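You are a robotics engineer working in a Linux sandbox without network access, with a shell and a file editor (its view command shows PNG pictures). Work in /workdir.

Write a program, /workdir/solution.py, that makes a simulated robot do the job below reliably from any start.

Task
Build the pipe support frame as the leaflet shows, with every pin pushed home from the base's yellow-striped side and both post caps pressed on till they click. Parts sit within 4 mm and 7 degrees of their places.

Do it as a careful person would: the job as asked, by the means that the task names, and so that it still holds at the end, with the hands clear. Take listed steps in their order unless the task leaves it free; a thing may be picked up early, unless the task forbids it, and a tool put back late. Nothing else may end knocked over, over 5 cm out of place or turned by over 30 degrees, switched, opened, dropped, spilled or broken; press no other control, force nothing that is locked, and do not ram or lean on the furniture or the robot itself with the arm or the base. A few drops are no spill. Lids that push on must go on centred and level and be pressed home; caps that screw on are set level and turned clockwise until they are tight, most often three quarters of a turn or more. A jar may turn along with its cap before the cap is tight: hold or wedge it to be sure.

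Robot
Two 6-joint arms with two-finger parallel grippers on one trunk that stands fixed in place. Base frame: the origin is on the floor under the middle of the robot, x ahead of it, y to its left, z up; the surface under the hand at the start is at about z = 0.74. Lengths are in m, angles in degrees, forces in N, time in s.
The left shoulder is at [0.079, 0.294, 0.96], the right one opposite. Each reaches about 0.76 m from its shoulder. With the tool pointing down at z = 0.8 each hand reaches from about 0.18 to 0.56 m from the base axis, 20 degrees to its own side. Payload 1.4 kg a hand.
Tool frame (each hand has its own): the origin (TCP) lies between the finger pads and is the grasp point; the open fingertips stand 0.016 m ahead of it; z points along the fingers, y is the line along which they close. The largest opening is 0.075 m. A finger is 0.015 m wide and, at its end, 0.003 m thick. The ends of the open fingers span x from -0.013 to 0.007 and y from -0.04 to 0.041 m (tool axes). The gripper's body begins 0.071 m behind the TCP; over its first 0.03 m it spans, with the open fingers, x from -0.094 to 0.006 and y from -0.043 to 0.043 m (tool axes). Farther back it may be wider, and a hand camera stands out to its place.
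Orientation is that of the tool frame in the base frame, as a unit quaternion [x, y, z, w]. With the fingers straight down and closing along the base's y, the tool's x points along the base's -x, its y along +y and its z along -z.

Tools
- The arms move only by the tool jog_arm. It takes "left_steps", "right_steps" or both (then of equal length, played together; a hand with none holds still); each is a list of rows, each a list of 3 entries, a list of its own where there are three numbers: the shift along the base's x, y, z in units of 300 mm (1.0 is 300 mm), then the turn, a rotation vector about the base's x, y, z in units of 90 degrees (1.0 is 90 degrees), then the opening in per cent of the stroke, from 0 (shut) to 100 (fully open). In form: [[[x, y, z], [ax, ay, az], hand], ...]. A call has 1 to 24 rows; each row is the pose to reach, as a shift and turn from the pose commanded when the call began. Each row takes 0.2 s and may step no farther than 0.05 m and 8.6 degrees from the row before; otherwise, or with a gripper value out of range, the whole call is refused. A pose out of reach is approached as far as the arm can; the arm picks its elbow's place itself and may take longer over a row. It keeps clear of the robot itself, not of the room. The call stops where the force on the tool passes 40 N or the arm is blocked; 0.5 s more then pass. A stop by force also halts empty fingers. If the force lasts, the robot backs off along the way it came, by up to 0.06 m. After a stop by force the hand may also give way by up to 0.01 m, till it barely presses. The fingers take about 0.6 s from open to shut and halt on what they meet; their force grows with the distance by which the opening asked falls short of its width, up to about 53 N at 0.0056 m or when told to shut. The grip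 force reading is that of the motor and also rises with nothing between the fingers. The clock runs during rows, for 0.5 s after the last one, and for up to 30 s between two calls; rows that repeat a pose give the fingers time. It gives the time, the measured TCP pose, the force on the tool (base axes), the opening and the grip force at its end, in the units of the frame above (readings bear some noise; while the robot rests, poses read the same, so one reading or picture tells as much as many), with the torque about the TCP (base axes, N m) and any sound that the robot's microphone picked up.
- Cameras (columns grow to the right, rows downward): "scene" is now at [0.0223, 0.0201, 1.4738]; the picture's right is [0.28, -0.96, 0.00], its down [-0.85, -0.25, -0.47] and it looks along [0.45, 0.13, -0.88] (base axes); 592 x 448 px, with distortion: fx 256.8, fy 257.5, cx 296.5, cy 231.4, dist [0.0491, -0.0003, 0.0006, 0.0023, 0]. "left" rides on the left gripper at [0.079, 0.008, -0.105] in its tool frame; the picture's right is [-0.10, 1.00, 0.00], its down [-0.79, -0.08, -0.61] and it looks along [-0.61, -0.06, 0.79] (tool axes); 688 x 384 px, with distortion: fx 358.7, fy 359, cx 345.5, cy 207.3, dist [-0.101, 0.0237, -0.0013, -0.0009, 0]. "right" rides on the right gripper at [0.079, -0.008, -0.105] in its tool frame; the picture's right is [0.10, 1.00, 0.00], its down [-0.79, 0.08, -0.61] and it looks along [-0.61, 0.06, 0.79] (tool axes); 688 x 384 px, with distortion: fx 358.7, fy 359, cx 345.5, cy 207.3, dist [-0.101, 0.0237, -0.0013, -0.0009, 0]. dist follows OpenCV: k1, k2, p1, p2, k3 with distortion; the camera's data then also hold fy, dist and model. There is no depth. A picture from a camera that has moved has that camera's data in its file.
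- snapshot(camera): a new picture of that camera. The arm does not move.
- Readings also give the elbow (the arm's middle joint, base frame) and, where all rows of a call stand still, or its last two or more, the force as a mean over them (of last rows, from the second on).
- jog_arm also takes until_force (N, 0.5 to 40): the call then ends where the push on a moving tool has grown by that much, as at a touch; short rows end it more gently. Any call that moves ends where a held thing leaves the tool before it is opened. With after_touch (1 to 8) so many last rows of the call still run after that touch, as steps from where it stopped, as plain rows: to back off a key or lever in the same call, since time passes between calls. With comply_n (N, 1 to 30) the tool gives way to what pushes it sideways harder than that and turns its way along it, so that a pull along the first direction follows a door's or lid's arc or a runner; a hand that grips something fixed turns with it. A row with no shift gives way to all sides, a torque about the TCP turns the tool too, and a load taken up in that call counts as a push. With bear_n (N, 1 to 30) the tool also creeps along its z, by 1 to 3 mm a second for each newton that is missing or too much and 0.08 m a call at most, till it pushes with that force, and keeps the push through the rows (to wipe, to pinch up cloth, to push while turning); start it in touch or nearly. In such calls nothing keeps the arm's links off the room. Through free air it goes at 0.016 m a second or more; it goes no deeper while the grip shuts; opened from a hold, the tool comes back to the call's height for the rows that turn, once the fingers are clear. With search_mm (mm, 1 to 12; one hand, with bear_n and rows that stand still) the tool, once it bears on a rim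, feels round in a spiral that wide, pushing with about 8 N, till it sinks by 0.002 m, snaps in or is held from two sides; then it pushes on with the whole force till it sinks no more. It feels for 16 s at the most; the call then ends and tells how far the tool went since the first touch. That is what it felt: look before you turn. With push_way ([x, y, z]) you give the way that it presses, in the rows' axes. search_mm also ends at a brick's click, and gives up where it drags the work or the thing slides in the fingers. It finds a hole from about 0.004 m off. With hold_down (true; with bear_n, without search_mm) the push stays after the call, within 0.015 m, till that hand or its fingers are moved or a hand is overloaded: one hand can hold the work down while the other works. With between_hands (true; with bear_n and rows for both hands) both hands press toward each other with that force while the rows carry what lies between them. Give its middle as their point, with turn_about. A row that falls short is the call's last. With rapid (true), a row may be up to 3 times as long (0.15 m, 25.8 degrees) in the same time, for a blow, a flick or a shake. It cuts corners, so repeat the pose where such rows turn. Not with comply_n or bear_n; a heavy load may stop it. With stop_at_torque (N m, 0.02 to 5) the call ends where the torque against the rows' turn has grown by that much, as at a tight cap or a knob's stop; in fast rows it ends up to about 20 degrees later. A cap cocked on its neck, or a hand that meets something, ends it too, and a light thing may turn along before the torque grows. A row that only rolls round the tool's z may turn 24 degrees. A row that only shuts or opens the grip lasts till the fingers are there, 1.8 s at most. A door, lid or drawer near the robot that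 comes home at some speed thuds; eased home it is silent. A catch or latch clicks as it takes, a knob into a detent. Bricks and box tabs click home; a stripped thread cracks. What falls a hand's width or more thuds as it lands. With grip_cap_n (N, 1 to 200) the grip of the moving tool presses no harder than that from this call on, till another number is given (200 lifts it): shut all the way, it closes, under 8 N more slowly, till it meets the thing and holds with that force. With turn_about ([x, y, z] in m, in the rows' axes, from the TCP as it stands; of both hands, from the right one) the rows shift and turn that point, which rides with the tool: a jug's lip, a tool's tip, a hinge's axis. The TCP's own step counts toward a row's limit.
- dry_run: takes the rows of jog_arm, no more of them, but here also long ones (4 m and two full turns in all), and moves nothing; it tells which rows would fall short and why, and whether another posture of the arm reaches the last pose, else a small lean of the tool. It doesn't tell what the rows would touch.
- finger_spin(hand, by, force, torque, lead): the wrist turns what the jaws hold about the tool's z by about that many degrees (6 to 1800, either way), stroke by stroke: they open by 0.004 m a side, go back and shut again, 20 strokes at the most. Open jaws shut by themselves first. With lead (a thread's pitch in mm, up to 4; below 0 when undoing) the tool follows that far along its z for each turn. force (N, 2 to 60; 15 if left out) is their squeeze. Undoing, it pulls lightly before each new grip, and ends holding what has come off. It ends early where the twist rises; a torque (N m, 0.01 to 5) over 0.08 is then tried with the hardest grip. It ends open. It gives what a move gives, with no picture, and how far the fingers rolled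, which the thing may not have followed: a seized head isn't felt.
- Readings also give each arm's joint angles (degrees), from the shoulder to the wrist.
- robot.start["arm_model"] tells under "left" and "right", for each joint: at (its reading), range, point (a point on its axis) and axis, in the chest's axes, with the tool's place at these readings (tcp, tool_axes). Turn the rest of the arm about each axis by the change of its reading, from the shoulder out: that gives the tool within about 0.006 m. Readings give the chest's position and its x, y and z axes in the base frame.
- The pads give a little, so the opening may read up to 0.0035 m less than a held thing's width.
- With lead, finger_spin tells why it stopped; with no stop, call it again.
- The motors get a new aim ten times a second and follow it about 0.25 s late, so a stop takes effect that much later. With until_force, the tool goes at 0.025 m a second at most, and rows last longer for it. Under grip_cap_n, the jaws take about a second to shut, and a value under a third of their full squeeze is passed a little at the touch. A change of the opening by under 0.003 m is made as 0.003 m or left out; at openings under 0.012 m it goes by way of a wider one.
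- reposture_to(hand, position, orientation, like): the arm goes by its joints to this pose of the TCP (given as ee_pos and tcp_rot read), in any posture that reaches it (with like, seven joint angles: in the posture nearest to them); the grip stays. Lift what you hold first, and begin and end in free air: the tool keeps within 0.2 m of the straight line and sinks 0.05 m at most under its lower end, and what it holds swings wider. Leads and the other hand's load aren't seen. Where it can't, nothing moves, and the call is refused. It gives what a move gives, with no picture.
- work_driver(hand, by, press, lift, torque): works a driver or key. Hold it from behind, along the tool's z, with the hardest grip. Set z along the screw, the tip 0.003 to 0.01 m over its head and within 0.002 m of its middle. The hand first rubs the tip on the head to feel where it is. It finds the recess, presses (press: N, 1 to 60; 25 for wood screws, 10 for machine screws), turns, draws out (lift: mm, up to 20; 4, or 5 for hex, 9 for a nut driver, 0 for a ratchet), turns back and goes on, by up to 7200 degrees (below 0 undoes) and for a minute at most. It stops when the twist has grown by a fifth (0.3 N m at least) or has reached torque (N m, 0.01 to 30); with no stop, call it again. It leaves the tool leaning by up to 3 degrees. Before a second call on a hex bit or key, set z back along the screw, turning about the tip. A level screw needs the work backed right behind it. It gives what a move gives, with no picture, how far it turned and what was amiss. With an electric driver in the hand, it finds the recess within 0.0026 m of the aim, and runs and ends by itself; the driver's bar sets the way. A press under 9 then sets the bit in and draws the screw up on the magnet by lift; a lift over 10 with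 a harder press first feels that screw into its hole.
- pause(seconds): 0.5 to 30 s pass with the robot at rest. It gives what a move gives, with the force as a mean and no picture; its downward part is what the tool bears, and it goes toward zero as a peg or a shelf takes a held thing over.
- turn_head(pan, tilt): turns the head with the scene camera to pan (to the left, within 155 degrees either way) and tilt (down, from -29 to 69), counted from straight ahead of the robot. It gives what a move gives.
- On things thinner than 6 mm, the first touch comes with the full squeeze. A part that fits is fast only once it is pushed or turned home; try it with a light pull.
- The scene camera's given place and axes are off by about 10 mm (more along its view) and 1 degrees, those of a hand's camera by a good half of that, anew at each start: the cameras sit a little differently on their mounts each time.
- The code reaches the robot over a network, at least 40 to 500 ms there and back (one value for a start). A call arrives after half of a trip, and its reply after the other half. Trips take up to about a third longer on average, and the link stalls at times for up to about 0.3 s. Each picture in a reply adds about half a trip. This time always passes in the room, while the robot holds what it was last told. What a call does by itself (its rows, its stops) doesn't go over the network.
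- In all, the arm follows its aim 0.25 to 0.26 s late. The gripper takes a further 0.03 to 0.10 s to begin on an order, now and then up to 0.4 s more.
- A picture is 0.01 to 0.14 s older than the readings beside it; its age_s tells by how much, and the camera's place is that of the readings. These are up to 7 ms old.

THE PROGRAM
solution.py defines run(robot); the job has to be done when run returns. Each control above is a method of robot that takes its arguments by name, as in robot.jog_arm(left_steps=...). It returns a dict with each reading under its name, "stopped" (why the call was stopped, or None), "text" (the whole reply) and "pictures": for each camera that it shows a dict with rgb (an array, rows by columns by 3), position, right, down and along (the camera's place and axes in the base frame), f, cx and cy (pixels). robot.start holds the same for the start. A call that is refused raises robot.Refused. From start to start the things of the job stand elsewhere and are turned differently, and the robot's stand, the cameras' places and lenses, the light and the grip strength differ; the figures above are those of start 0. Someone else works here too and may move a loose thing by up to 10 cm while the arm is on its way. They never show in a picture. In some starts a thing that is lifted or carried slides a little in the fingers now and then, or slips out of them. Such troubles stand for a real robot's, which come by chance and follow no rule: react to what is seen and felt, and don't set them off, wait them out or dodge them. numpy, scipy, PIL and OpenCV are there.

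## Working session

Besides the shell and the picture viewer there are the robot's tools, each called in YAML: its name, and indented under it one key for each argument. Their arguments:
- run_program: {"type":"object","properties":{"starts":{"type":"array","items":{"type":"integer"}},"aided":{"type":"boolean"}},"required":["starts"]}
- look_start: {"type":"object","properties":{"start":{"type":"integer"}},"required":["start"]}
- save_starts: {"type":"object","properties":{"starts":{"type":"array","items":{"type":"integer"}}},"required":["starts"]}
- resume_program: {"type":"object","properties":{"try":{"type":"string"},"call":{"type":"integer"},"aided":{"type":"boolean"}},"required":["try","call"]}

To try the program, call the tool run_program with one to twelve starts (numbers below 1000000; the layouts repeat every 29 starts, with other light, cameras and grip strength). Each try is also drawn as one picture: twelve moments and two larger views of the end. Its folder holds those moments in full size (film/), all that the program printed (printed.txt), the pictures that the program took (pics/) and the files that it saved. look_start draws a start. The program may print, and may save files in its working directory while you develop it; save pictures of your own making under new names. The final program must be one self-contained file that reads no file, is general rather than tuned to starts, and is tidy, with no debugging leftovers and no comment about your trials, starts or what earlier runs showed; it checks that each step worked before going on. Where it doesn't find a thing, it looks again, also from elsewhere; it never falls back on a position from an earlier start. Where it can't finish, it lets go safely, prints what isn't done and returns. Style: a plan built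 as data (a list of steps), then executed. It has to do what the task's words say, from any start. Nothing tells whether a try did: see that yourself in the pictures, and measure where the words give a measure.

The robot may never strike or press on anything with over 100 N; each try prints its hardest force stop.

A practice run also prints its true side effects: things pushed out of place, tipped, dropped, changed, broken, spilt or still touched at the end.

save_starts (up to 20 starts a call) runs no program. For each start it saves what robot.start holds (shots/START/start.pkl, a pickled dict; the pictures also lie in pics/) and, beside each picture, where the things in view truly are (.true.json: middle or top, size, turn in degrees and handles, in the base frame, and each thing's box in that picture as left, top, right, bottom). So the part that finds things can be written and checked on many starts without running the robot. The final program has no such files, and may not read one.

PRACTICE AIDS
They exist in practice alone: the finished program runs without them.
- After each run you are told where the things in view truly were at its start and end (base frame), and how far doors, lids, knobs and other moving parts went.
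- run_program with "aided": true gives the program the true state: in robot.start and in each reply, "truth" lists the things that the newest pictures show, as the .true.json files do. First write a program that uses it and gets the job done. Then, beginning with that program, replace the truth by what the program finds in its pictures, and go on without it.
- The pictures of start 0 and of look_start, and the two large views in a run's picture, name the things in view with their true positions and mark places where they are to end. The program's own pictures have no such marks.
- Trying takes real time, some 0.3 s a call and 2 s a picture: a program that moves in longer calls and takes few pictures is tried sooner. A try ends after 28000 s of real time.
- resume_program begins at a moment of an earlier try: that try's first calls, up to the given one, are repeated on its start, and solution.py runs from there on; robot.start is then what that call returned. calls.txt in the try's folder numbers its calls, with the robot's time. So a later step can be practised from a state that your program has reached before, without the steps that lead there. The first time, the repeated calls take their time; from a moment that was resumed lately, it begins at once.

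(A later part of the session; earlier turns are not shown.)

```bash
cd /workdir; cat src/55_bench.py
```

```text
# ---------------------------------------------------------------- the bench: things, arms and cameras

FIT_FLOOR = spread(0.3, 0.1)
MOUNT_DOUBT = spread((5, 4, 6), 0.6)
SUPPORT = {"base": 0.5, "post": 0.5, "bar": 0.5, "pin": 0.5, "cradle": 0.55, "cap": 0.5, "rack": 0.4, "holder": 0.4,
           "leaflet": 0.5}


def size_of(cov):
    """How far off, in m, a point some 2 cm from a pose's origin may be."""
    return np.sqrt(np.diag(cov) @ [1, 1, 1, 4e-4, 4e-4, 4e-4] / 3)


class Thing:
    """A thing on the bench. The belief holds its pose in its parent's axes: an arm's, the base's, or the room's.

    Its credit is 1 once it has been seen from close by, and falls below 0 when it is missed.
    """

    def __init__(self, kind):
        self.kind, self.shape, self.parent, self.credit = kind, SHAPES[kind], None, 0
        self.lie, self.tried = None, []

    @property
    def loose(self):
        return self.parent is None and self.kind in GRIPS

    def distrust(self):
        self.credit = min(self.credit, 0)


class Bench:
    def __init__(self, robot):
        self.robot, self.belief, self.rng = robot, Belief(), np.random.default_rng(0)
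        self.things, self.keep_out, self.caution, self.clicked = [], [], 1.6, False
        self.arms = [Arm(self, "left", 1), Arm(self, "right", -1)]
        carriers = {"scene": None, **{arm.name: arm for arm in self.arms}}
        self.lenses = {name: Picture(robot.start["pictures"][name], arm) for name, arm in carriers.items()}
        self.table_edges = None
        self.belief.set("scene", np.eye(4), spread((6, 6, 11), 0.9))
        for arm in self.arms:
            arm.take_in(robot.start)
            arm.command = arm.joints
            near_enough = Fit(arm.reading, np.diag([1 / 0.007 ** 2] * 3 + [0] * 3))
            self.belief.learn(arm.guess(), near_enough, FIT_FLOOR)

    def other(self, arm):
        return self.arms[arm is self.arms[0]]

    def of_kind(self, kind):
        return [thing for thing in self.things if thing.kind == kind]

    def guess(self, thing):
        if isinstance(thing, Arm):
            return thing.guess()
        return self.guess(thing.parent) @ self.belief[thing] if thing.parent else self.belief[thing]

    def place(self, thing):
        if isinstance(thing, Arm):
            return thing.tool
        return self.place(thing.parent) @ self.belief.means[thing] if thing.parent else self.belief.means[thing]

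    def put(self, thing, parent, place, cov):
        """From now on the thing stands at place in its parent's axes."""
        for arm in self.arms:
            arm.load = thing if arm is parent else None if arm.load is thing else arm.load
        thing.parent = parent
        self.belief.set(thing, place, cov)
        if thing not in self.things:
            self.things.append(thing)
        return thing

    def lose(self, thing):
        """Forgets a thing that is no longer where it was."""
        self.put(thing, None, np.eye(4), spread(0, 0))
        self.things.remove(thing)

    def bodies(self, things):
        return [(self.place(thing), thing.shape.bulk) for thing in things]

    def obstacles(self, arm=None, but=(), more=(), arms=True):
        """All that the arm has to keep clear of, but for some things, and with more bodies."""
        bodies = self.bodies(thing for thing in self.things if thing not in but and not (arm and thing.parent is arm))
        others = self.other(arm).bodies() if arm and arms else []
        return Obstacles([(np.eye(4), ROOM), *self.keep_out, *bodies, *others, *more])

    def table_room(self, points):
        """How far inside the job's part of the table top some points lie."""
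        return -(points[..., :2] @ self.table_edges[:, :2].T + self.table_edges[:, 2]).max(axis=-1)

    def gap_to_fixtures(self, thing, places):
        """The least room between a thing at some places and all that is not to be moved."""
        fixtures = self.bodies(other for other in self.things if not (other.parent or other.loose or other is thing))
        return Obstacles(self.keep_out + fixtures).room([(places.reshape(-1, 4, 4), thing.shape.skin, 0)]).min()

    def loose_in(self, bodies, within=0.012):
        """The loose parts that lie in or close by some boxes."""
        obstacles = Obstacles(bodies)
        return [part for part in self.things
                if part.loose and obstacles.room([(self.place(part)[None], part.shape.skin, 0)])[0] < within]

    def bumped(self, arms):
        """Some hands have met what they weren't to meet, so the parts round them need another look."""
        for part in self.loose_in([arm.bodies()[0] for arm in arms], 0.04):
            part.distrust()

    def jog(self, paths, touching=False):
        """Leads arms through equally long runs of postures. Unless they are touching, their trims follow their lag."""
        count = len(next(iter(paths.values())))
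        for first in range(0, count, 22):
            pieces = {arm: path[first:first + 22] for arm, path in paths.items()}
            reply = self.robot.jog_arm(**{arm.name + "_steps": arm.rows(piece) for arm, piece in pieces.items()})
            self.clicked |= any(sound in str(reply.get("heard")) for sound in ("snap", "click"))
            for arm in self.arms:
                arm.take_in(reply)
            cut_short = reply["stopped"] or any("hand out of reach" in key for key in reply)
            for arm, piece in pieces.items():
                arm.command = piece[-1] + arm.trim
                if cut_short:
                    arm.take_in(self.robot.pause(seconds=0.5))
                    arm.command, arm.trim = arm.joints, np.zeros(6)
                elif first + 22 >= count and not touching:
                    way = unit((arm.readings(arm.command)[0] - arm.reading)[:3, 3])
                    arm.take_up_lag(free=arm.push(reply, way) < HELD_UP)
            if reply["stopped"]:
                self.bumped(paths)
                raise Setback(reply["stopped"])
            if cut_short:
                break
        return reply

    # ------------------------------------------------------------ seeing

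    def snap(self, arm=None):
        """A picture by a hand's camera, or by the scene camera."""
        name = arm.name if arm else "scene"
        picture = self.lenses[name] = Picture(self.robot.snapshot(camera=name)["pictures"][name], arm)
        return picture

    def eye(self, picture):
        return picture.arm.camera() if picture.arm else self.belief.fixed(picture.given) @ self.belief["scene"]

    def screens(self, arm, but=()):
        """What may stand between the arm's camera and a thing, other than its own hand."""
        found = [(self.place(thing), thing.shape.solids, 0.8 * MM) for thing in self.things if thing not in but]
        for other in self.arms:
            if other is not arm:
                limbs = other.bodies()[1:]
                found.append((other.tool, hand_solids(round(other.width)), 3 * MM))
                found += [(place, [Solid(list(itertools.product(*bulk[0])))], 0) for place, bulk in limbs]
        return found + [(np.eye(4), [STAND], 3 * MM)]

    def screen_off(self, picture, camera, screens, place, shape, slack=0.0):
        """Tells the picture which of the screens may hide a shape at place from a camera."""
        back = inverse(camera)
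        picture.blockers = []
        if picture.arm:
            hand = inverse(self.belief.means[picture.arm, "camera"])
            picture.blockers.append((hand, hand_solids(round(picture.arm.width)), 1.2 * MM))
        target = apply(back @ place, shape.skin)
        seen = picture.project(target)
        low, high, far = seen.min(axis=0) - 8 - slack, seen.max(axis=0) + 8 + slack, target[:, 2].max()
        for where, solids, margin in screens:
            corners = apply(back @ where, np.vstack([solid.corners for solid in solids]))
            pixels = picture.project(corners)
            if corners[:, 2].min() < far and corners[:, 2].max() > 0 and (
                    corners[:, 2].min() < 0.02 or ((pixels.max(axis=0) > low) & (pixels.min(axis=0) < high)).all()):
                picture.blockers.append((back @ where, solids, margin))

    def match(self, picture, thing, slack=0):
        """Fits a thing in a picture; slack is the covariance of a move that it may have made."""
        eye = self.eye(picture)
        guess = eye.inverse() @ self.guess(thing)
        self.screen_off(picture, eye.mean, self.screens(picture.arm, [thing]), self.place(thing), thing.shape, 40)
        return fit(picture, thing.shape, guess.mean, self.belief.doubt(guess) + FIT_FLOOR + slack)

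    def measure(self, picture, thing):
        """Refines a thing's pose from a picture. Gives None if too little of it shows, else whether it is there."""
        found = self.match(picture, thing)
        if found.points < 12 + 15 * found.freedom:
            return None
        if found.support < SUPPORT[thing.kind] or found.worth < SUPPORT[thing.kind] - 0.04 or found.surprise > 30:
            return False
        self.belief.learn(self.eye(picture).inverse() @ self.guess(thing), found, FIT_FLOOR)
        return True

    def follow(self, pictures, thing, slack):
        """Looks whether a thing has made a move of covariance slack, and takes that over. Gives whether it has."""
        means, start = self.belief.means, self.belief.means[thing]
        back = start @ inverse(self.place(thing))
        options = [back @ self.eye(picture).mean @ self.match(picture, thing, slack).place for picture in pictures]
        scores = []
        for option in (start, *options):
            means[thing] = option
            fits = [self.match(picture, thing, slack / 100) for picture in pictures]
            scores.append(np.mean([found.support * found.points / (found.points + 10) for found in fits]))
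        best = int(np.argmax(scores[1:]))
        moved = scores[1 + best] > max(scores[0] + 0.08, SUPPORT[thing.kind] - 0.05)
        means[thing] = options[best] if moved else start
        if moved:
            self.belief.loosen(thing, slack / 10)
        return moved

    def measure_hand(self, arm, pictures):
        """Learns how the camera sits on the hand, from the two pictures in which the fingers show best."""
        fits = []
        for picture in pictures:
            picture.blockers = []
            fits.append(fit(picture, hand_shape(round(arm.width)), inverse(MOUNTS[arm.name]), MOUNT_DOUBT, 4))
        for found in sorted(fits, key=lambda found: found.support)[-2:]:
            if found.support > 0.6:
                self.belief.learn(self.belief[arm, "camera"].inverse(), found, spread((0.7, 0.3, 1.2), 0.3))

    def look(self, arm, thing, slack, landmarks=()):
        """Takes a picture and measures a thing that may have moved by slack; gives whether it was seen."""
        picture = self.snap(arm)
        for landmark in landmarks:
            self.measure(picture, landmark)
        self.follow([picture], thing, slack)
        if self.measure(picture, thing):
            return True
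        self.belief.loosen(thing, slack / 10)
        return bool(self.measure(picture, thing))

    def viewpoints(self, arm, point, distances, more=()):
        """Tool poses, free to take, from which the arm's camera has a point in the part that the fingers leave open."""
        mount = self.belief.means[arm, "camera"]
        yaws = np.arange(-100, 101, 25) - 25 * arm.side + self.rng.uniform(-12, 12)
        tools = np.array([pose(point) @ tool_turn(yaw, pitch) @ pose(-apply(mount, unit([0, -0.22, 1]) * distance))
                          for yaw in yaws for pitch in (-15, 0, 15, 30, 45) for distance in distances])
        obstacles, margin = self.obstacles(arm, more=more), self.caution * 0.018
        cost = sum(arm.rate(tools[:, None], obstacles, opening, margin, 2 * margin) for opening in (STROKE, 20))
        joints = arm.solve(tools)
        return tools[np.isfinite(cost) & (np.abs(joints[:, 5]) < 100) & (joints[:, 2] > STRETCHED + 4)]

    def best_view(self, arm, point, things, wanted, more=(), unlike=()):
        """The tool pose, unlike some, from which a look at the things leaves least doubt about the wanted guesses."""
        tools = self.viewpoints(arm, point, (0.17, 0.23, 0.31), more)
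        tools = tools[[all(gap(tool, other)[1] > 20 for other in unlike) for tool in tools]] if len(tools) else tools
        tools = tools[self.rng.permutation(len(tools))[:36]]
        picture, mount = self.lenses[arm.name], self.belief.means[arm, "camera"]
        guesses = [self.guess(thing) for thing in things]
        screens = [self.screens(arm, [thing]) for thing in things]
        here, best = arm.joints, (np.inf, None)
        for tool, joints in zip(tools, arm.solve(tools)):
            arm.joints = joints
            eye = arm.camera().inverse()
            arm.joints = here
            slopes, noises = [], []
            for thing, guess, screen in zip(things, guesses, screens):
                self.screen_off(picture, tool @ mount, screen, guess.mean, thing.shape)
                outline = Outline(picture, thing.shape, (eye @ guess).mean)
                if len(outline.at) >= 20:
                    jacobian = outline.jacobian()
                    slopes.append((eye @ guess).slope)
                    noises.append(np.linalg.inv((jacobian.T * outline.weight) @ jacobian + np.eye(6)) + FIT_FLOOR)
            if slopes:
                left = [self.belief.doubt_after(guess, np.vstack(slopes), block_diag(*noises)) for guess in wanted]
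                score = max(map(size_of, left)) * (1 + 0.3 * np.linalg.norm((joints - here) * LEVERS))
                best = min(best, (score, tool), key=lambda pair: pair[0])
        return best[1]
```

```bash
cd /workdir; cat src/78_build.py
```

```text
# ---------------------------------------------------------------- building the frame

@dataclass
class Fitting:
    """How a kind of part goes into its place. Lengths are in mm."""
    noses: list         # the points that go in first
    sure: float         # the doubt about them that will do for a try
    pitch: float        # between the spots that are tried when they miss
    enough: float       # how far short of home the part may be let go
    home: float         # how far short of home it may seem to be
    seated: np.ndarray  # how it may lie in its place
    forces: tuple       # the presses (N) that are tried in turn to bring it home


FITTINGS = {
    "post": Fitting([(0, 0, 0)], 1.3, 4, 7, 2.5, spread((0.7, 0.7, 2), (0.8, 0.8, 1.5)), (4, 8)),
    "pin": Fitting([(PIN_TIP, 0, 0)], 0.8, 3, 12, 1.5, spread((3, 0.7, 0.7), (0.1, 1.5, 1.5)), (4, 8, 12)),
    "bar": Fitting([(-POST_X, 0, 0), (POST_X, 0, 0)], 0.5, 1.5, 7, 2, spread((1, 1, 2), (2, 0.7, 0.5)), (4, 8)),
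    "cradle": Fitting([(0, 0, 0)], 0.8, 3, 6, 2, spread((1.5, 1, 2), (2, 1, 2)), (4, 8)),
    "cap": Fitting([(0, 0, 0)], 0.6, 1.8, 5.5, 3, spread((1, 1, 2), (2, 2, 2)), (30, 34, 36)),
}
PERCHED = "cradle", "cap"
ASKEW = 7, 2.8, 6
SHOVED = spread((1.5, 1.5, 0.01), (0.01, 0.01, 0.7))
ROCKED = spread((0.2, 0.2, 0.01), (0.3, 0.3, 0.3))
SITES = [(x, y, skew) for x in (0.445, 0.46, 0.43)
         for y, skew in ((0.03, 8), (0, 8), (0.045, 0), (-0.03, 8), (0.02, 18))]
EASY = 20
AROUND = [radius * np.array([np.cos(a * DEG), np.sin(a * DEG)])
          for radius, first in ((1, 0), (1.75, 30)) for a in first + np.array([0, 180, 60, 240, 120, 300])]


class Builder(Handler):
    def __init__(self, bench, slots):
        super().__init__(bench)
        self.slots = slots

    @property
    def base(self):
        return self.bench.of_kind("base")[0]

    def goal(self, slot):
        """Where the slot truly is, going by the parts that lead to it."""
        place = slot.place
        leaders = [self.belief.means[leader.part] for leader in slot.led_by]
        if len(leaders) == 1:
            place = leaders[0] @ inverse(slot.led_by[0].place) @ place
        elif leaders:
            left, right = (apply(leader, POST_LENGTH * MM * EZ) for leader in leaders)
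            turn = np.arctan2(*(right - left)[1::-1])
            place = pose((*(left + right)[:2] / 2, place[2, 3]), EZ * turn)
        return self.bench.place(self.base) @ place

    def way(self, slot):
        return self.bench.place(self.base)[:3, :3] @ slot.way

    def leaders(self, slot):
        return [leader.part for leader in slot.led_by] or [self.base]

    def around(self, slot):
        return [self.base, *(leader.part for leader in slot.led_by)]

    # ------------------------------------------------------------ getting ready

    def ease(self, place):
        """What the hardest places would cost the hands with the base standing at place; inf if one is out of reach."""
        loose = [thing for thing in self.bench.things if thing.loose]
        arms, standing, total = self.bench.arms, [(place, self.base.shape.bulk)], 0
        if self.bench.gap_to_fixtures(self.base, place) < 0.01:
            return np.inf
        for slot in self.slots:
            goal, way, grips = place @ slot.place, place[:3, :3] @ slot.way, GRIPS[slot.kind]
            if slot.kind != "cap" and np.isfinite(total):
                obstacles = self.bench.obstacles(but=[self.base, *loose], more=standing)
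                total += min((put_costs(arm, grips, goal @ grips.twins, way, slot.travel, obstacles, grips.costs < 1.8)
                              + grips.costs[:, None]).min() for arm in arms)
            if slot.kind == "pin" and np.isfinite(total):
                pushes = PUSHES["pin"]
                goals = goal @ pushes.twins
                costs = (put_costs(arm, pushes, goals, way, 0.02, obstacles, pushes.every) for arm in arms)
                total += 0 if any(np.isfinite(cost).any() for cost in costs) else np.inf
            standing.append((goal, SHAPES[slot.kind].bulk))
        return total

    def choose_site(self):
        """The pose (x, y, yaw) in which the frame is best built: the base's own, if that will do."""
        place = self.bench.place(self.base)
        here = np.array([*place[:2, 3], heading(place)])
        if abs(wrap(here[2] + 90)) < 30 and self.ease(place) < EASY:
            return here
        middle = np.mean([self.bench.place(rack)[1, 3] for rack in self.bench.of_kind("rack")])
        side, rated = np.sign(middle), []
        for x, y, skew in SITES:
            site = np.array([x, middle + side * y, -90 - side * skew])
            rated.append((self.ease(flat_pose(*site)), site))
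            if rated[-1][0] < EASY:
                break
        cost, site = min(rated, key=lambda pair: pair[0])
        if np.isinf(cost):
            raise Setback("there is no room to build")
        return site

    def set_up_base(self):
        """Brings the base's striped side round to the robot, with free room about it."""
        if any(slot.part for slot in self.slots):
            return
        site = self.choose_site()
        mover, self.work_area = Mover(self.bench, self.base), [(flat_pose(*site), WORK_AREA)]
        if not mover.stands_at(site):
            hauls = mover.plan(site)
            self.clear(mover.swept(hauls))
            for haul in hauls:
                mover.haul(haul)
        if not mover.stands_at(site):
            raise Setback("the base hasn't reached its place")

    # ------------------------------------------------------------ bringing a part

    def costs_at(self, slot, but):
        """What each arm's holds cost if they are to bring a part into the slot, by hold and twin."""
        grips, least = GRIPS[slot.kind], 0 if self.tight else LEEWAY
        return {arm: put_costs(arm, grips, self.goal(slot) @ grips.twins, self.way(slot), slot.travel,
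                               self.bench.obstacles(arm, but, arms=False), grips.every, least)
                for arm in self.bench.arms}

    def best_grasp(self, slot, parts, costs, but=()):
        later = {arm: cost.min(axis=1) for arm, cost in costs.items()}
        grasps = filter(None, (self.choose(part, later, but=but) for part in parts))
        return min(grasps, key=lambda g: g.cost + 3 * gap(self.bench.place(g.part), self.goal(slot))[0], default=None)

    def room_for(self, slot, arm, hold, costs):
        """The boxes that the hand and its load pass through at the slot."""
        grips = GRIPS[slot.kind]
        goal = self.goal(slot) @ grips.twins[costs[arm][hold].argmin()]
        tools = put_sweeps(goal[None], self.way(slot), slot.travel, grips.holds[[hold]])[0, 0]
        return arm.swept(tools) + [(tool @ inverse(grips.holds[hold]), SHAPES[slot.kind].bulk) for tool in tools]

    def fetch(self, slot):
        """Takes up a part for the slot, making room or laying it anew if need be; gives the arm that holds it."""
        self.tight = False
        for _ in range(6):
            parts = [part for part in self.bench.of_kind(slot.kind) if part.loose]
            if not parts:
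                raise Setback(f"no {slot.kind} is to be seen")
            costs = self.costs_at(slot, parts)
            if grasp := self.best_grasp(slot, parts, costs):
                self.take(grasp)
                return grasp.arm
            others = [part for part in self.bench.things if part.loose and part.kind != slot.kind]
            ideal = self.costs_at(slot, parts + others)
            if grasp := self.best_grasp(slot, parts, ideal, others):
                room = self.room_for(slot, grasp.arm, grasp.hold, ideal) + grasp.arm.swept(self.approach(grasp))
                self.clear(room, parts)
            elif not self.lay_anew(parts, {arm: cost.min(axis=1) for arm, cost in ideal.items()}):
                if self.tight:
                    self.shove_out(parts)
                    break
                self.tight = True
        raise Setback(f"no {slot.kind} can be taken")

    def tool_for(self, arm, slot, twin, short):
        """The tool's pose with its load short of home by so many m."""
        return pose(-self.way(slot) * short) @ self.goal(slot) @ twin @ inverse(self.belief.means[arm.load])

    def best_twin(self, arm, slot):
        twins, hold = GRIPS[slot.kind].twins, inverse(self.belief.means[arm.load])
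        sweeps = put_sweeps(self.goal(slot) @ twins, self.way(slot), slot.travel, hold[None])[0]
        cost = arm.rate(sweeps, self.bench.obstacles(arm, arms=False), arm.width + 8, least=0)
        if np.isinf(cost.min()):
            raise Setback(f"the {slot.kind} sits badly in the fingers")
        return twins[(cost + 0.3 * np.abs(sweeps[:, 0, 2, 1])).argmin()]

    # ------------------------------------------------------------ putting it in

    def misfits(self, arm, slot):
        """For each nose of the load, the guess of how it stands to the nearest part that it is to meet."""
        found = []
        for nose in FITTINGS[slot.kind].noses:
            here = self.bench.guess(arm.load) @ pose(np.array(nose) * MM)
            leader = min(self.leaders(slot), key=lambda part: gap(self.bench.place(part), here.mean)[0])
            there = self.bench.guess(leader)
            found.append((there @ (inverse(there.mean) @ here.mean)).inverse() @ here)
        return found

    def doubts_at_mouth(self, arm, slot):
        across = np.eye(6)
        along = self.bench.place(arm.load)[:3, :3].T @ self.way(slot)
        across[:3, :3] -= 0.7 * np.outer(along, along)
        return [size_of(across @ self.belief.doubt(guess) @ across.T) for guess in self.misfits(arm, slot)]

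    def watch(self, eyes, arm, slot):
        """Looks at the load and the frame; gives whether the load sits as it did, and what was seen of the frame."""
        pictures = [self.bench.snap(eye) for eye in eyes]
        seen = {self.bench.measure(picture, thing) for picture in pictures for thing in self.around(slot)}
        return self.check_load(arm, pictures), seen

    def line_up(self, arm, slot, twin, wary):
        """Holds the load just before the slot's mouth, with the other hand's camera helping where need be."""
        helper, fitting = self.bench.other(arm), FITTINGS[slot.kind]
        steady_before, seen_before = self.watch([arm], arm, slot)
        arm.settle(self.tool_for(arm, slot, twin, slot.travel + 9 * MM), 1.5)
        steady, seen = self.watch([arm], arm, slot)
        steady, seen = steady and steady_before and not wary, seen | seen_before
        for _ in range(2):
            doubts = self.doubts_at_mouth(arm, slot)
            if max(doubts) < fitting.sure * MM and steady and True in seen:
                break
            point = apply(self.bench.place(arm.load), np.array(fitting.noses[np.argmax(doubts)]) * MM)
            later = arm.bodies(arm.solve(self.tool_for(arm, slot, twin, 0)))
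            view = self.bench.best_view(helper, point, [arm.load, *self.leaders(slot)], self.misfits(arm, slot), later)
            if view is None:
                break
            helper.reopen(STROKE)
            helper.travel(view)
            steady, more = self.watch([helper, arm], arm, slot)
            seen |= more
        if False in seen and True not in seen:
            self.base.credit = 0
            raise Setback("the frame isn't where it was")

    def feed(self, arm, slot):
        """Slides the load in, and tries a little aside or aslant where it is held up; gives how far short it stays."""
        fitting, way = FITTINGS[slot.kind], self.way(slot)
        twin = self.best_twin(arm, slot)
        arm.travel(self.tool_for(arm, slot, twin, slot.travel + HOVER))
        across = np.linalg.svd(way[None])[2][1:]
        mouth = slot.travel - np.arange(-0.5, 10, 2.5) * MM
        marks = np.r_[mouth[mouth > 0], beads(max(mouth[-1], 0), 0, 0.007)[1:], -np.arange(2, 8, 2) * MM]
        asides, slants, aside, slant = itertools.cycle(AROUND), itertools.cycle(AROUND), np.zeros(2), np.zeros(2)
        for attempt in range(len(AROUND) + 2):
            self.line_up(arm, slot, twin, attempt > 0)
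            noses = apply(self.belief.means[arm.load], np.array(fitting.noses) * MM)
            pivot = pose(apply(self.tool_for(arm, slot, twin, slot.travel), noses.mean(axis=0)))
            change = pivot @ pose(aside @ across * fitting.pitch * MM, slant @ across * 2.5 * DEG) @ inverse(pivot)
            goal, along = change @ self.tool_for(arm, slot, twin, 0), change[:3, :3] @ way
            arm.run_up(goal, along, slot.travel + 2.5 * MM)
            arm.retreat = pose(-along * (slot.travel + HOVER)) @ goal
            short = arm.probe(goal, along, marks, noses)
            if short < fitting.enough * MM:
                return short
            arm.back_out()
            self.loosen_load(arm, GRIPPED)
            for leader in slot.led_by:
                self.belief.loosen(leader.part, ROCKED)
            if attempt and short > slot.travel - 0.014:
                aside = next(asides)
            elif attempt:
                slant = next(slants)
        raise Setback(f"the {slot.kind} doesn't go in")

    def seat(self, slot, short):
        """Takes the slot's part to sit so far short of home, and the base to have been jarred a little."""
        place = inverse(self.bench.place(self.base)) @ self.goal(slot)
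        self.bench.put(slot.part, self.base, pose(-slot.way * max(short, 0)) @ place, FITTINGS[slot.kind].seated)
        self.belief.loosen(self.base, SHOVED)

    def mount(self, slot):
        """Fills a slot and makes sure that the part is home."""
        if not slot.part:
            arm = self.fetch(slot)
            self.bench.clicked = False
            short = self.feed(arm, slot)
            self.bench.other(arm).park()
            arm.set_grip(arm.width + 9)
            slot.part, arm.retreat = arm.load, None
            self.seat(slot, short)
            arm.withdraw()
        self.secure(slot)

    # ------------------------------------------------------------ making sure

    def inspect(self, slot, views):
        """Gives how far the part in a slot is short of home, aside (both in mm) and turned (degrees); None if unseen.

        It is looked at from elsewhere than some views, to which the new ones are added.
        """
        part, around = slot.part, self.around(slot)
        point = self.bench.place(part)[:3, 3] + (0.12 * EZ if slot.kind == "post" else 0)
        near, far = sorted(self.bench.arms, key=lambda arm: np.linalg.norm(arm.tool[:3, 3] - point))
        for arm in (near, near, far):
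            self.bench.other(arm).park()
            view = self.bench.best_view(arm, point, [part, *around], [self.belief[part]], unlike=views)
            if view is not None:
                views.append(view)
                arm.reopen(STROKE)
                arm.travel(view)
                if self.bench.look(arm, part, 6 * FITTINGS[slot.kind].seated, around):
                    off = step_between(self.goal(slot), self.bench.place(part))
                    way = slot.place[:3, :3].T @ slot.way
                    aside = np.linalg.norm(np.cross(off[:3], way))
                    return -off[:3] @ way / MM, aside / MM, np.linalg.norm(off[3:]) / DEG
        return None

    def examine(self, slot):
        """Inspects a part; gives how far it is short of home and turned. Two bad findings out of three give it up."""
        views, good, bad, expected = [], [], 0, self.belief.means[slot.part]
        while bad < 2:
            found = self.inspect(slot, views) or ((0, 0, 0) if self.clicked(slot) else None)
            if found and (slot.kind not in PERCHED or self.clicked(slot) or all(np.less(found, ASKEW))):
                good.append(found)
                if len(good) > bad:
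                    return np.mean(good, axis=0)[::2]
            else:
                bad += 1
            self.bench.put(slot.part, self.base, expected, FITTINGS[slot.kind].seated)
        self.vacate(slot)
        raise Setback(f"the {slot.name} doesn't sit in its place")

    def clicked(self, slot):
        return slot.kind == "cap" and self.bench.clicked

    def press(self, slot, force):
        """Pushes a part towards home with the fingertips, no harder than force."""
        part, pushes, way = slot.part, PUSHES[slot.kind], self.way(slot)
        place = self.bench.place(part)
        short = max((self.goal(slot) - place)[:3, 3] @ way, 0)
        homes = pose(way * short) @ place @ pushes.twins
        options = []
        for arm in self.bench.arms:
            obstacles = self.bench.obstacles(arm, [part], arms=False)
            costs = put_costs(arm, pushes, homes, way, short + 5 * MM, obstacles, pushes.every)
            costs += pushes.costs[:, None] + np.linalg.norm(arm.tool[:3, 3] - place[:3, 3])
            options.append((costs.min(), arm, *np.unravel_index(costs.argmin(), costs.shape)))
        cost, arm, hold, twin = min(options, key=lambda option: option[0])
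        if np.isinf(cost):
            raise Setback(f"no finger reaches the {slot.name}")
        goal = homes[twin] @ pushes.holds[hold]
        self.bench.other(arm).park()
        arm.reopen(pushes.widths[hold])
        arm.travel(pose(-way * (short + 5 * MM + HOVER)) @ goal)
        arm.retreat = arm.tool
        arm.run_up(goal, way, short + 5 * MM)
        short = arm.probe(goal, way, np.arange(short + 2 * MM, -0.012, -2.5 * MM), [FINGERTIP])
        touch = pose(-way * short) @ goal
        for push in np.arange(4, 1.8 * force, 4):
            felt = arm.push(arm.lean(touch, apply(touch, FINGERTIP), push * way), way)
            if self.bench.clicked or min(push, felt) >= force or gap(arm.tool, touch)[0] > (4 + 0.35 * push) * MM:
                break
        arm.swing(arm.solve(touch), touching=True, rows=3)
        arm.back_out()
        self.seat(slot, short)

    def vacate(self, slot):
        """Gives up the part in a slot. One that may still be perched there is felt for and taken off."""
        part, slot.part = slot.part, None
        self.bench.put(part, None, shift(z=5 * MM) @ self.goal(slot), spread(0, 0))
        grasp = slot.kind in PERCHED and self.choose(part)
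        if grasp:
            self.pluck(grasp)
        else:
            self.bench.lose(part)

    def secure(self, slot):
        """Inspects a part and presses it till it is home."""
        fitting = FITTINGS[slot.kind]
        for force in (*fitting.forces, None):
            short, turned = self.examine(slot)
            if short < (fitting.home if force else 3) and turned < 6 and (self.clicked(slot) or slot.kind != "cap"):
                return
            if force:
                self.press(slot, force)
        raise Setback(f"the {slot.name} isn't home")

    def let_go(self):
        """Frees both hands, puts down what they hold, and parks them."""
        for arm in self.bench.arms:
            if arm.load and arm.width < 8:
                self.bench.lose(arm.load)
            if not arm.load and arm.opening < arm.width:
                arm.set_grip(arm.width + 12)
            if arm.retreat is not None:
                arm.back_out()
        for arm in sorted(self.bench.arms, key=lambda arm: bool(arm.load)):
            if arm.load:
                self.unload(arm)
            if not arm.parked and arm.room(self.bench.obstacles(arm), arm.joints)[0] < 0.025:
                arm.withdraw()
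            arm.park()
```

```bash
cd /workdir; cat src/50_arm.py
```

```text
# ---------------------------------------------------------------- an arm

class Setback(Exception):
    """A step didn't go as planned; it may be tried again."""


WOBBLE = spread(0.6, 0.1)
MARGIN = 0.025
LEEWAY = 2.5 * MM
HELD_UP = 8
TRUNK = Obstacles([(np.eye(4), ROOM[:3]), (np.eye(4), SHOULDERS)])


class Arm:
    """One arm. Its poses are true ones: the belief holds the flaws by which its readings differ.

    The joints trail their command, so they are commanded past the posture that is wanted, by `trim`.
    """

    def __init__(self, bench, name, side):
        self.bench, self.belief, self.name, self.side = bench, bench.belief, name, side
        rest = rest_frames(side)
        self.links = np.array([rest[0], *(inverse(rest[:-1]) @ rest[1:])])
        into = inverse(rest) @ shift(y=0.3 * side)
        self.limbs = [(joint, apply(into[joint], beads(a, b, 0.7 * radius) * MM), radius * MM)
                      for joint, a, b, radius in LIMBS]
        self.upper_arm = Obstacles([(into[1], UPPER_ARM)])
        self.reading = self.joints = self.command = self.width = self.load = self.retreat = None
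        self.trim, self.trail = np.zeros(6), np.zeros((0, 6))
        self.opening = STROKE
        self.parking = shift(0.16, 0.5 * side, 1.0) @ tool_turn(60 * side, 10)
        self.belief.set((self, 0), np.eye(4), spread(14, (1, 1, 0.6)))
        for joint, offset in enumerate((0.7, 0.7, 3.5, 3, 3), start=1):
            self.belief.set((self, joint), np.eye(4), spread(0.6, (0.1, 0.1, offset)))
        self.belief.set((self, "wobble"), np.eye(4), WOBBLE)
        self.belief.set((self, "camera"), MOUNTS[name], spread((3.5, 3.5, 7), 0.6))

    def take_in(self, reply):
        self.reading = pose(reply[self.name + "_ee_pos"], Rotation.from_quat(reply[self.name + "_tcp_rot"]).as_matrix())
        self.width = reply[self.name + "_width"] / MM
        before, self.joints = self.joints, joints_for(self.side, self.reading[None])[0]
        if before is not None:
            self.belief.fade((self, "wobble"), np.exp(-np.linalg.norm(self.joints - before) / 15), WOBBLE)

    def guess(self):
        """The tool's pose."""
        guess = self.belief.fixed(np.eye(4))
        for joint, angle in enumerate(self.joints - REST):
            guess = guess @ self.links[joint] @ self.belief[self, joint] @ spin(EZ, angle)
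        return guess @ self.belief[self, "wobble"] @ self.links[6]

    def camera(self):
        return self.guess() @ self.belief[self, "camera"]

    def frames(self, joints):
        means = self.belief.means
        flawed = [self.links[joint] @ means[self, joint] for joint in range(6)]
        return chain(flawed + [means[self, "wobble"] @ self.links[6]], joints)

    @property
    def tool(self):
        return self.frames(self.joints)[0, 6]

    def readings(self, joints):
        return chain(self.links, joints)[:, 6]

    def solve(self, tools):
        """The joint readings at which the tool truly takes these poses."""
        shape, tools = tools.shape[:-2], tools.reshape(-1, 4, 4)
        joints = joints_for(self.side, tools)
        for _ in range(5):
            joints = joints_for(self.side, self.readings(joints) @ inverse(self.frames(joints)[:, 6]) @ tools)
        return joints.reshape(*shape, 6)

    def clouds(self, frames, opening, laden):
        """The arm, its hand and its load for some of its frames, as Obstacles.room takes them."""
        clouds = [(frames[:, joint], points, radius) for joint, points, radius in self.limbs]
        clouds.append((frames[:, 6], hand_skin(max(self.width, self.opening) if opening is None else opening), 0))
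        if self.load and laden:
            clouds.append((frames[:, 6] @ self.belief.means[self.load], self.load.shape.skin, 0))
        return clouds

    def room(self, obstacles, joints, opening=None, laden=True):
        """The free room round the arm at these postures. Its controller keeps the hand off the robot as it is read."""
        true, as_read = self.frames(joints), chain(self.links, joints)
        return np.min([obstacles.room(self.clouds(true, opening, laden)), self.room_from_robot(true, opening, laden),
                       3 * (self.room_from_robot(as_read, opening, False) - 4 * MM)], axis=0)

    def room_from_robot(self, frames, opening, laden):
        hand, back = self.clouds(frames, opening, laden)[4:], inverse(frames[:, 1])
        return np.minimum(TRUNK.room(hand), self.upper_arm.room([(back @ frame, *balls) for frame, *balls in hand]))

    def bodies(self, joints=None):
        """The arm and its hand as boxes, as Obstacles takes them."""
        frames = self.frames(self.joints if joints is None else joints)[0]
        bodies = [(frames[6], hand_shape(round(self.width)).bulk)]
        for joint, points, radius in self.limbs:
            along = points[-1] - points[0]
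            turn = Rotation.align_vectors([along], [EZ])[0].as_matrix()
            bulk = [(-radius, radius), (-radius, radius), (-radius, np.linalg.norm(along) + radius)]
            bodies.append((frames[joint] @ pose(points[0], turn), np.array([bulk])))
        return bodies

    def swept(self, tools):
        """The boxes that the arm and its hand take up at some tool poses."""
        return [body for joints in self.solve(tools) for body in self.bodies(joints)]

    def rate(self, sweeps, obstacles, opening=None, least=LEEWAY, ample=10 * MM, laden=False):
        """What each of some runs of tool poses costs in nearness to obstacles and joint limits; inf if it can't be.

        Moves that are planned ahead, with some room at the least, also keep farther from the joints' limits.
        """
        joints = joints_for(self.side, sweeps.reshape(-1, 4, 4)).reshape(*sweeps.shape[:2], 6)
        likely = joint_slack(joints).min(axis=1) > -12
        if likely.any():
            joints[likely] = self.solve(sweeps[likely])
        slack, elbow = joint_slack(joints).min(axis=1), joints[..., 2].min(axis=1)
        cost, reached = np.full(len(sweeps), np.inf), (slack > 3) & (elbow > STRETCHED) if least > 0 else slack > 1
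        if reached.any():
            room = self.room(obstacles, joints[reached].reshape(-1, 6), opening, laden)
            room = room.reshape(reached.sum(), -1).min(axis=1)
            tight = np.clip((ample - room) / (ample - least), 0, None)
            strain = np.clip([1.5 - slack / 8, 1 + (STRETCHED - elbow) / 10], 0, None)[:, reached]
            cost[reached] = np.where(room > least, 3 * tight ** 2 + (strain ** 2).sum(axis=0), np.inf)
        return cost

    def rows(self, postures):
        """jog_arm's rows that lead through these postures."""
        start, readings = self.readings(self.command)[0], self.readings(postures + self.trim)
        turns = Rotation.from_matrix(readings[:, :3, :3] @ start[:3, :3].T).as_rotvec() / (90 * DEG)
        moves = (readings[:, :3, 3] - start[:3, 3]) / 0.3
        return [[move.tolist(), turn.tolist(), 100 * self.opening / STROKE] for move, turn in zip(moves, turns)]

    @property
    def wanted(self):
        return self.command - self.trim

    def take_up_lag(self, free):
        """Trims the command by the joints' lag. In free air, lag beyond friction's is put down to the controller."""
        lag = self.command - self.joints
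        self.trim = np.clip(lag, -FREE_LAG, FREE_LAG)
        if free:
            self.trim = np.where(np.abs(lag) > FREE_LAG, 0.3 * self.trim, lag)
            self.command = self.joints + self.trim

    def swing(self, goal, touching=False, rows=1):
        """Straight in joint angles to a posture."""
        for count in itertools.count(rows):
            postures = np.linspace(self.wanted, goal, count + 1)
            path = self.readings(postures)
            short = all(distance < 0.03 and angle < 6.5 for distance, angle in map(gap, path, path[1:]))
            if short and np.abs(postures[1] - postures[0]).max() < 7:
                return self.bench.jog({self: postures[1:]}, touching)

    def glide(self, goal, pace=10, touching=False):
        """In a straight line to a pose, at pace mm a row."""
        postures = self.solve(line_between(self.frames(self.wanted)[0, 6], goal, pace, 4))
        if joint_slack(postures[-1]) < min(0.5, joint_slack(self.joints)):
            raise Setback(f"the {self.name} hand can't reach")
        return self.bench.jog({self: postures}, touching)

    def torques(self, posture, point, force):
        axes = self.frames(posture)[0, :6]
        return np.cross(axes[:, :3, 2], point - axes[:, :3, 3]) @ force

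    def push(self, reply, way):
        """The force (N) with which the hand pushes along `way`, as a reply reads."""
        return -np.dot(reply[self.name + "_wrist_force"], way)

    def lean(self, tool, point, force):
        """Bears on what the hand touches at point with a force (N), so that the joints' give leaves the tool's pose."""
        posture = self.solve(tool)
        return self.swing(posture + self.torques(posture, point, force) / STIFFNESS, touching=True, rows=3)

    def settle(self, goal, within=0.6):
        """Glides to a pose again and again till the joints' friction lets the tool rest within so many mm."""
        for _ in range(6):
            distance, angle = gap(self.tool, goal)
            if distance < within * MM and angle < 0.7 * within:
                break
            self.glide(goal, 4)

    def short_of(self, goal, way, points):
        """How far the hindmost of some points (tool axes) lies short of its place with the tool at goal."""
        return ((apply(goal, points) - apply(self.tool, points)) @ way).max()

    def run_up(self, goal, way, short):
        """Comes along `way` in small steps till it is so much short of goal, and again till it is dead on line."""
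        for _ in range(3):
            for back in (7, 4.5, 2, 0):
                mark = pose(-way * (short + back * MM)) @ goal
                self.glide(mark, 4)
            if np.linalg.norm(np.cross((mark - self.tool)[:3, 3], way)) < 0.6 * MM:
                break

    def probe(self, goal, way, marks, points):
        """Goes along `way` through marks (m short of goal) till something holds it up; gives how far short it stays."""
        levers = self.torques(self.joints, self.tool[:3, 3], way)
        lag = np.clip(HELD_UP * (levers ** 2 / STIFFNESS).sum() * DEG, 2 * MM, 4 * MM)
        for mark in marks:
            push = self.push(self.glide(pose(-way * mark) @ goal, 4, touching=True), way)
            short = self.short_of(goal, way, points)
            if short - mark > lag or push > 2 * HELD_UP and short - mark > MM:
                self.glide(pose(-way * (short - lag / 3)) @ goal, 4, touching=True)
                break
        return short

    def back_out(self):
        """Goes straight back to where the hand was last free."""
        goal, self.retreat = self.retreat, None
        self.glide(goal, 6, touching=True)

    def route(self, goal, more):
        """The postures at the corners of a way to a pose that keeps clear of everything known, and of more boxes."""
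        ends = np.array([self.joints, self.solve(goal)])
        if joint_slack(ends[1]) < 1:
            raise Setback(f"the {self.name} hand can't reach")
        obstacles = self.bench.obstacles(self, more=more)
        rooms = self.room(obstacles, ends)
        if rooms[1] < -3 * MM:
            raise Setback(f"the {self.name} hand has no room")
        tools = np.array([self.tool, goal])
        raised = [shift(z=up) @ tool @ shift(z=-back) @ spin(EY, -pitch) for tool in tools
                  for up in (0, 0.04, 0.1, 0.16) for back in (0, 0.05, 0.1) for pitch in (0, 25)]
        trails = [way_out(end, partial(self.room, obstacles), self.bench.rng) for end in ends]
        hints = np.vstack([self.solve(np.array(raised)), self.solve(self.parking)[None], *trails, self.trail[-30:]])
        for margin in self.bench.caution * MARGIN * np.array([1, 0.6, 0.35, 0.2, 0.2, 0.15]):
            def spare(joints):
                away = np.linalg.norm((joints[:, None] - ends) * LEVERS, axis=2)
                needed = np.minimum(rooms - 0.3 * np.abs(rooms) - 0.5 * MM + 4 * margin * away, margin).min(axis=1)
                return self.room(obstacles, joints) - needed

            route = find_route(*ends, hints, spare, self.bench.rng)
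            if route is not None:
                self.trail = np.vstack([self.trail, ends[0], route])
                return route
        raise Setback(f"the {self.name} hand finds no free way")

    def travel(self, goal, more=()):
        """Goes to a pose, and plans its way anew if it strays from it."""
        for _ in range(3):
            for corner in self.route(goal, more):
                self.swing(corner)
                self.take_up_lag(free=True)
                if gap(self.tool, self.frames(corner)[0, 6])[0] > 0.018:
                    break
            else:
                return
        raise Setback(f"the {self.name} hand stops short")

    @property
    def parked(self):
        return gap(self.tool, self.parking)[0] < 0.03

    def park(self):
        """Takes the hand out of the other's way and out of the scene camera's view of the table."""
        if not self.parked:
            self.travel(self.parking)

    def withdraw(self):
        """Backs the hand straight off whatever lies between or before its fingers."""
        sweeps = np.vstack([ways_out(self.tool[None], length)[0, :, 1:] for length in (0.06, 0.04, 0.02)])
        cost = self.rate(sweeps, self.bench.obstacles(self), least=-4 * MM, ample=20 * MM, laden=True)
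        if np.isfinite(cost.min()):
            self.glide(sweeps[(cost + np.repeat((0, 1.5, 3), 3)).argmin(), -1])

    def set_grip(self, opening, touching=False):
        self.opening = min(opening, STROKE)
        self.swing(self.wanted, touching, rows=4)

    def reopen(self, opening):
        """Sets the empty fingers to another opening, after backing off from whatever they would meet on the way."""
        if abs(opening - self.opening) > 3:
            obstacles, widths = self.bench.obstacles(self), np.linspace(self.width, opening, 8)
            for _ in range(2):
                if min(self.room(obstacles, self.joints, width)[0] for width in widths) < 4 * MM:
                    self.withdraw()
            self.set_grip(opening)


def ways_out(tools, length):
    """For each tool pose, three straight runs away from it: backwards, upwards and between the two."""
    back = -tools[:, None, :3, 2]
    ways = unit(back + np.array([0, 1, 100])[:, None] * EZ)
    return shifts(ways[:, :, None] * np.array([0, 0.25, 0.55, 1])[:, None] * length) @ tools[:, None, None]
```

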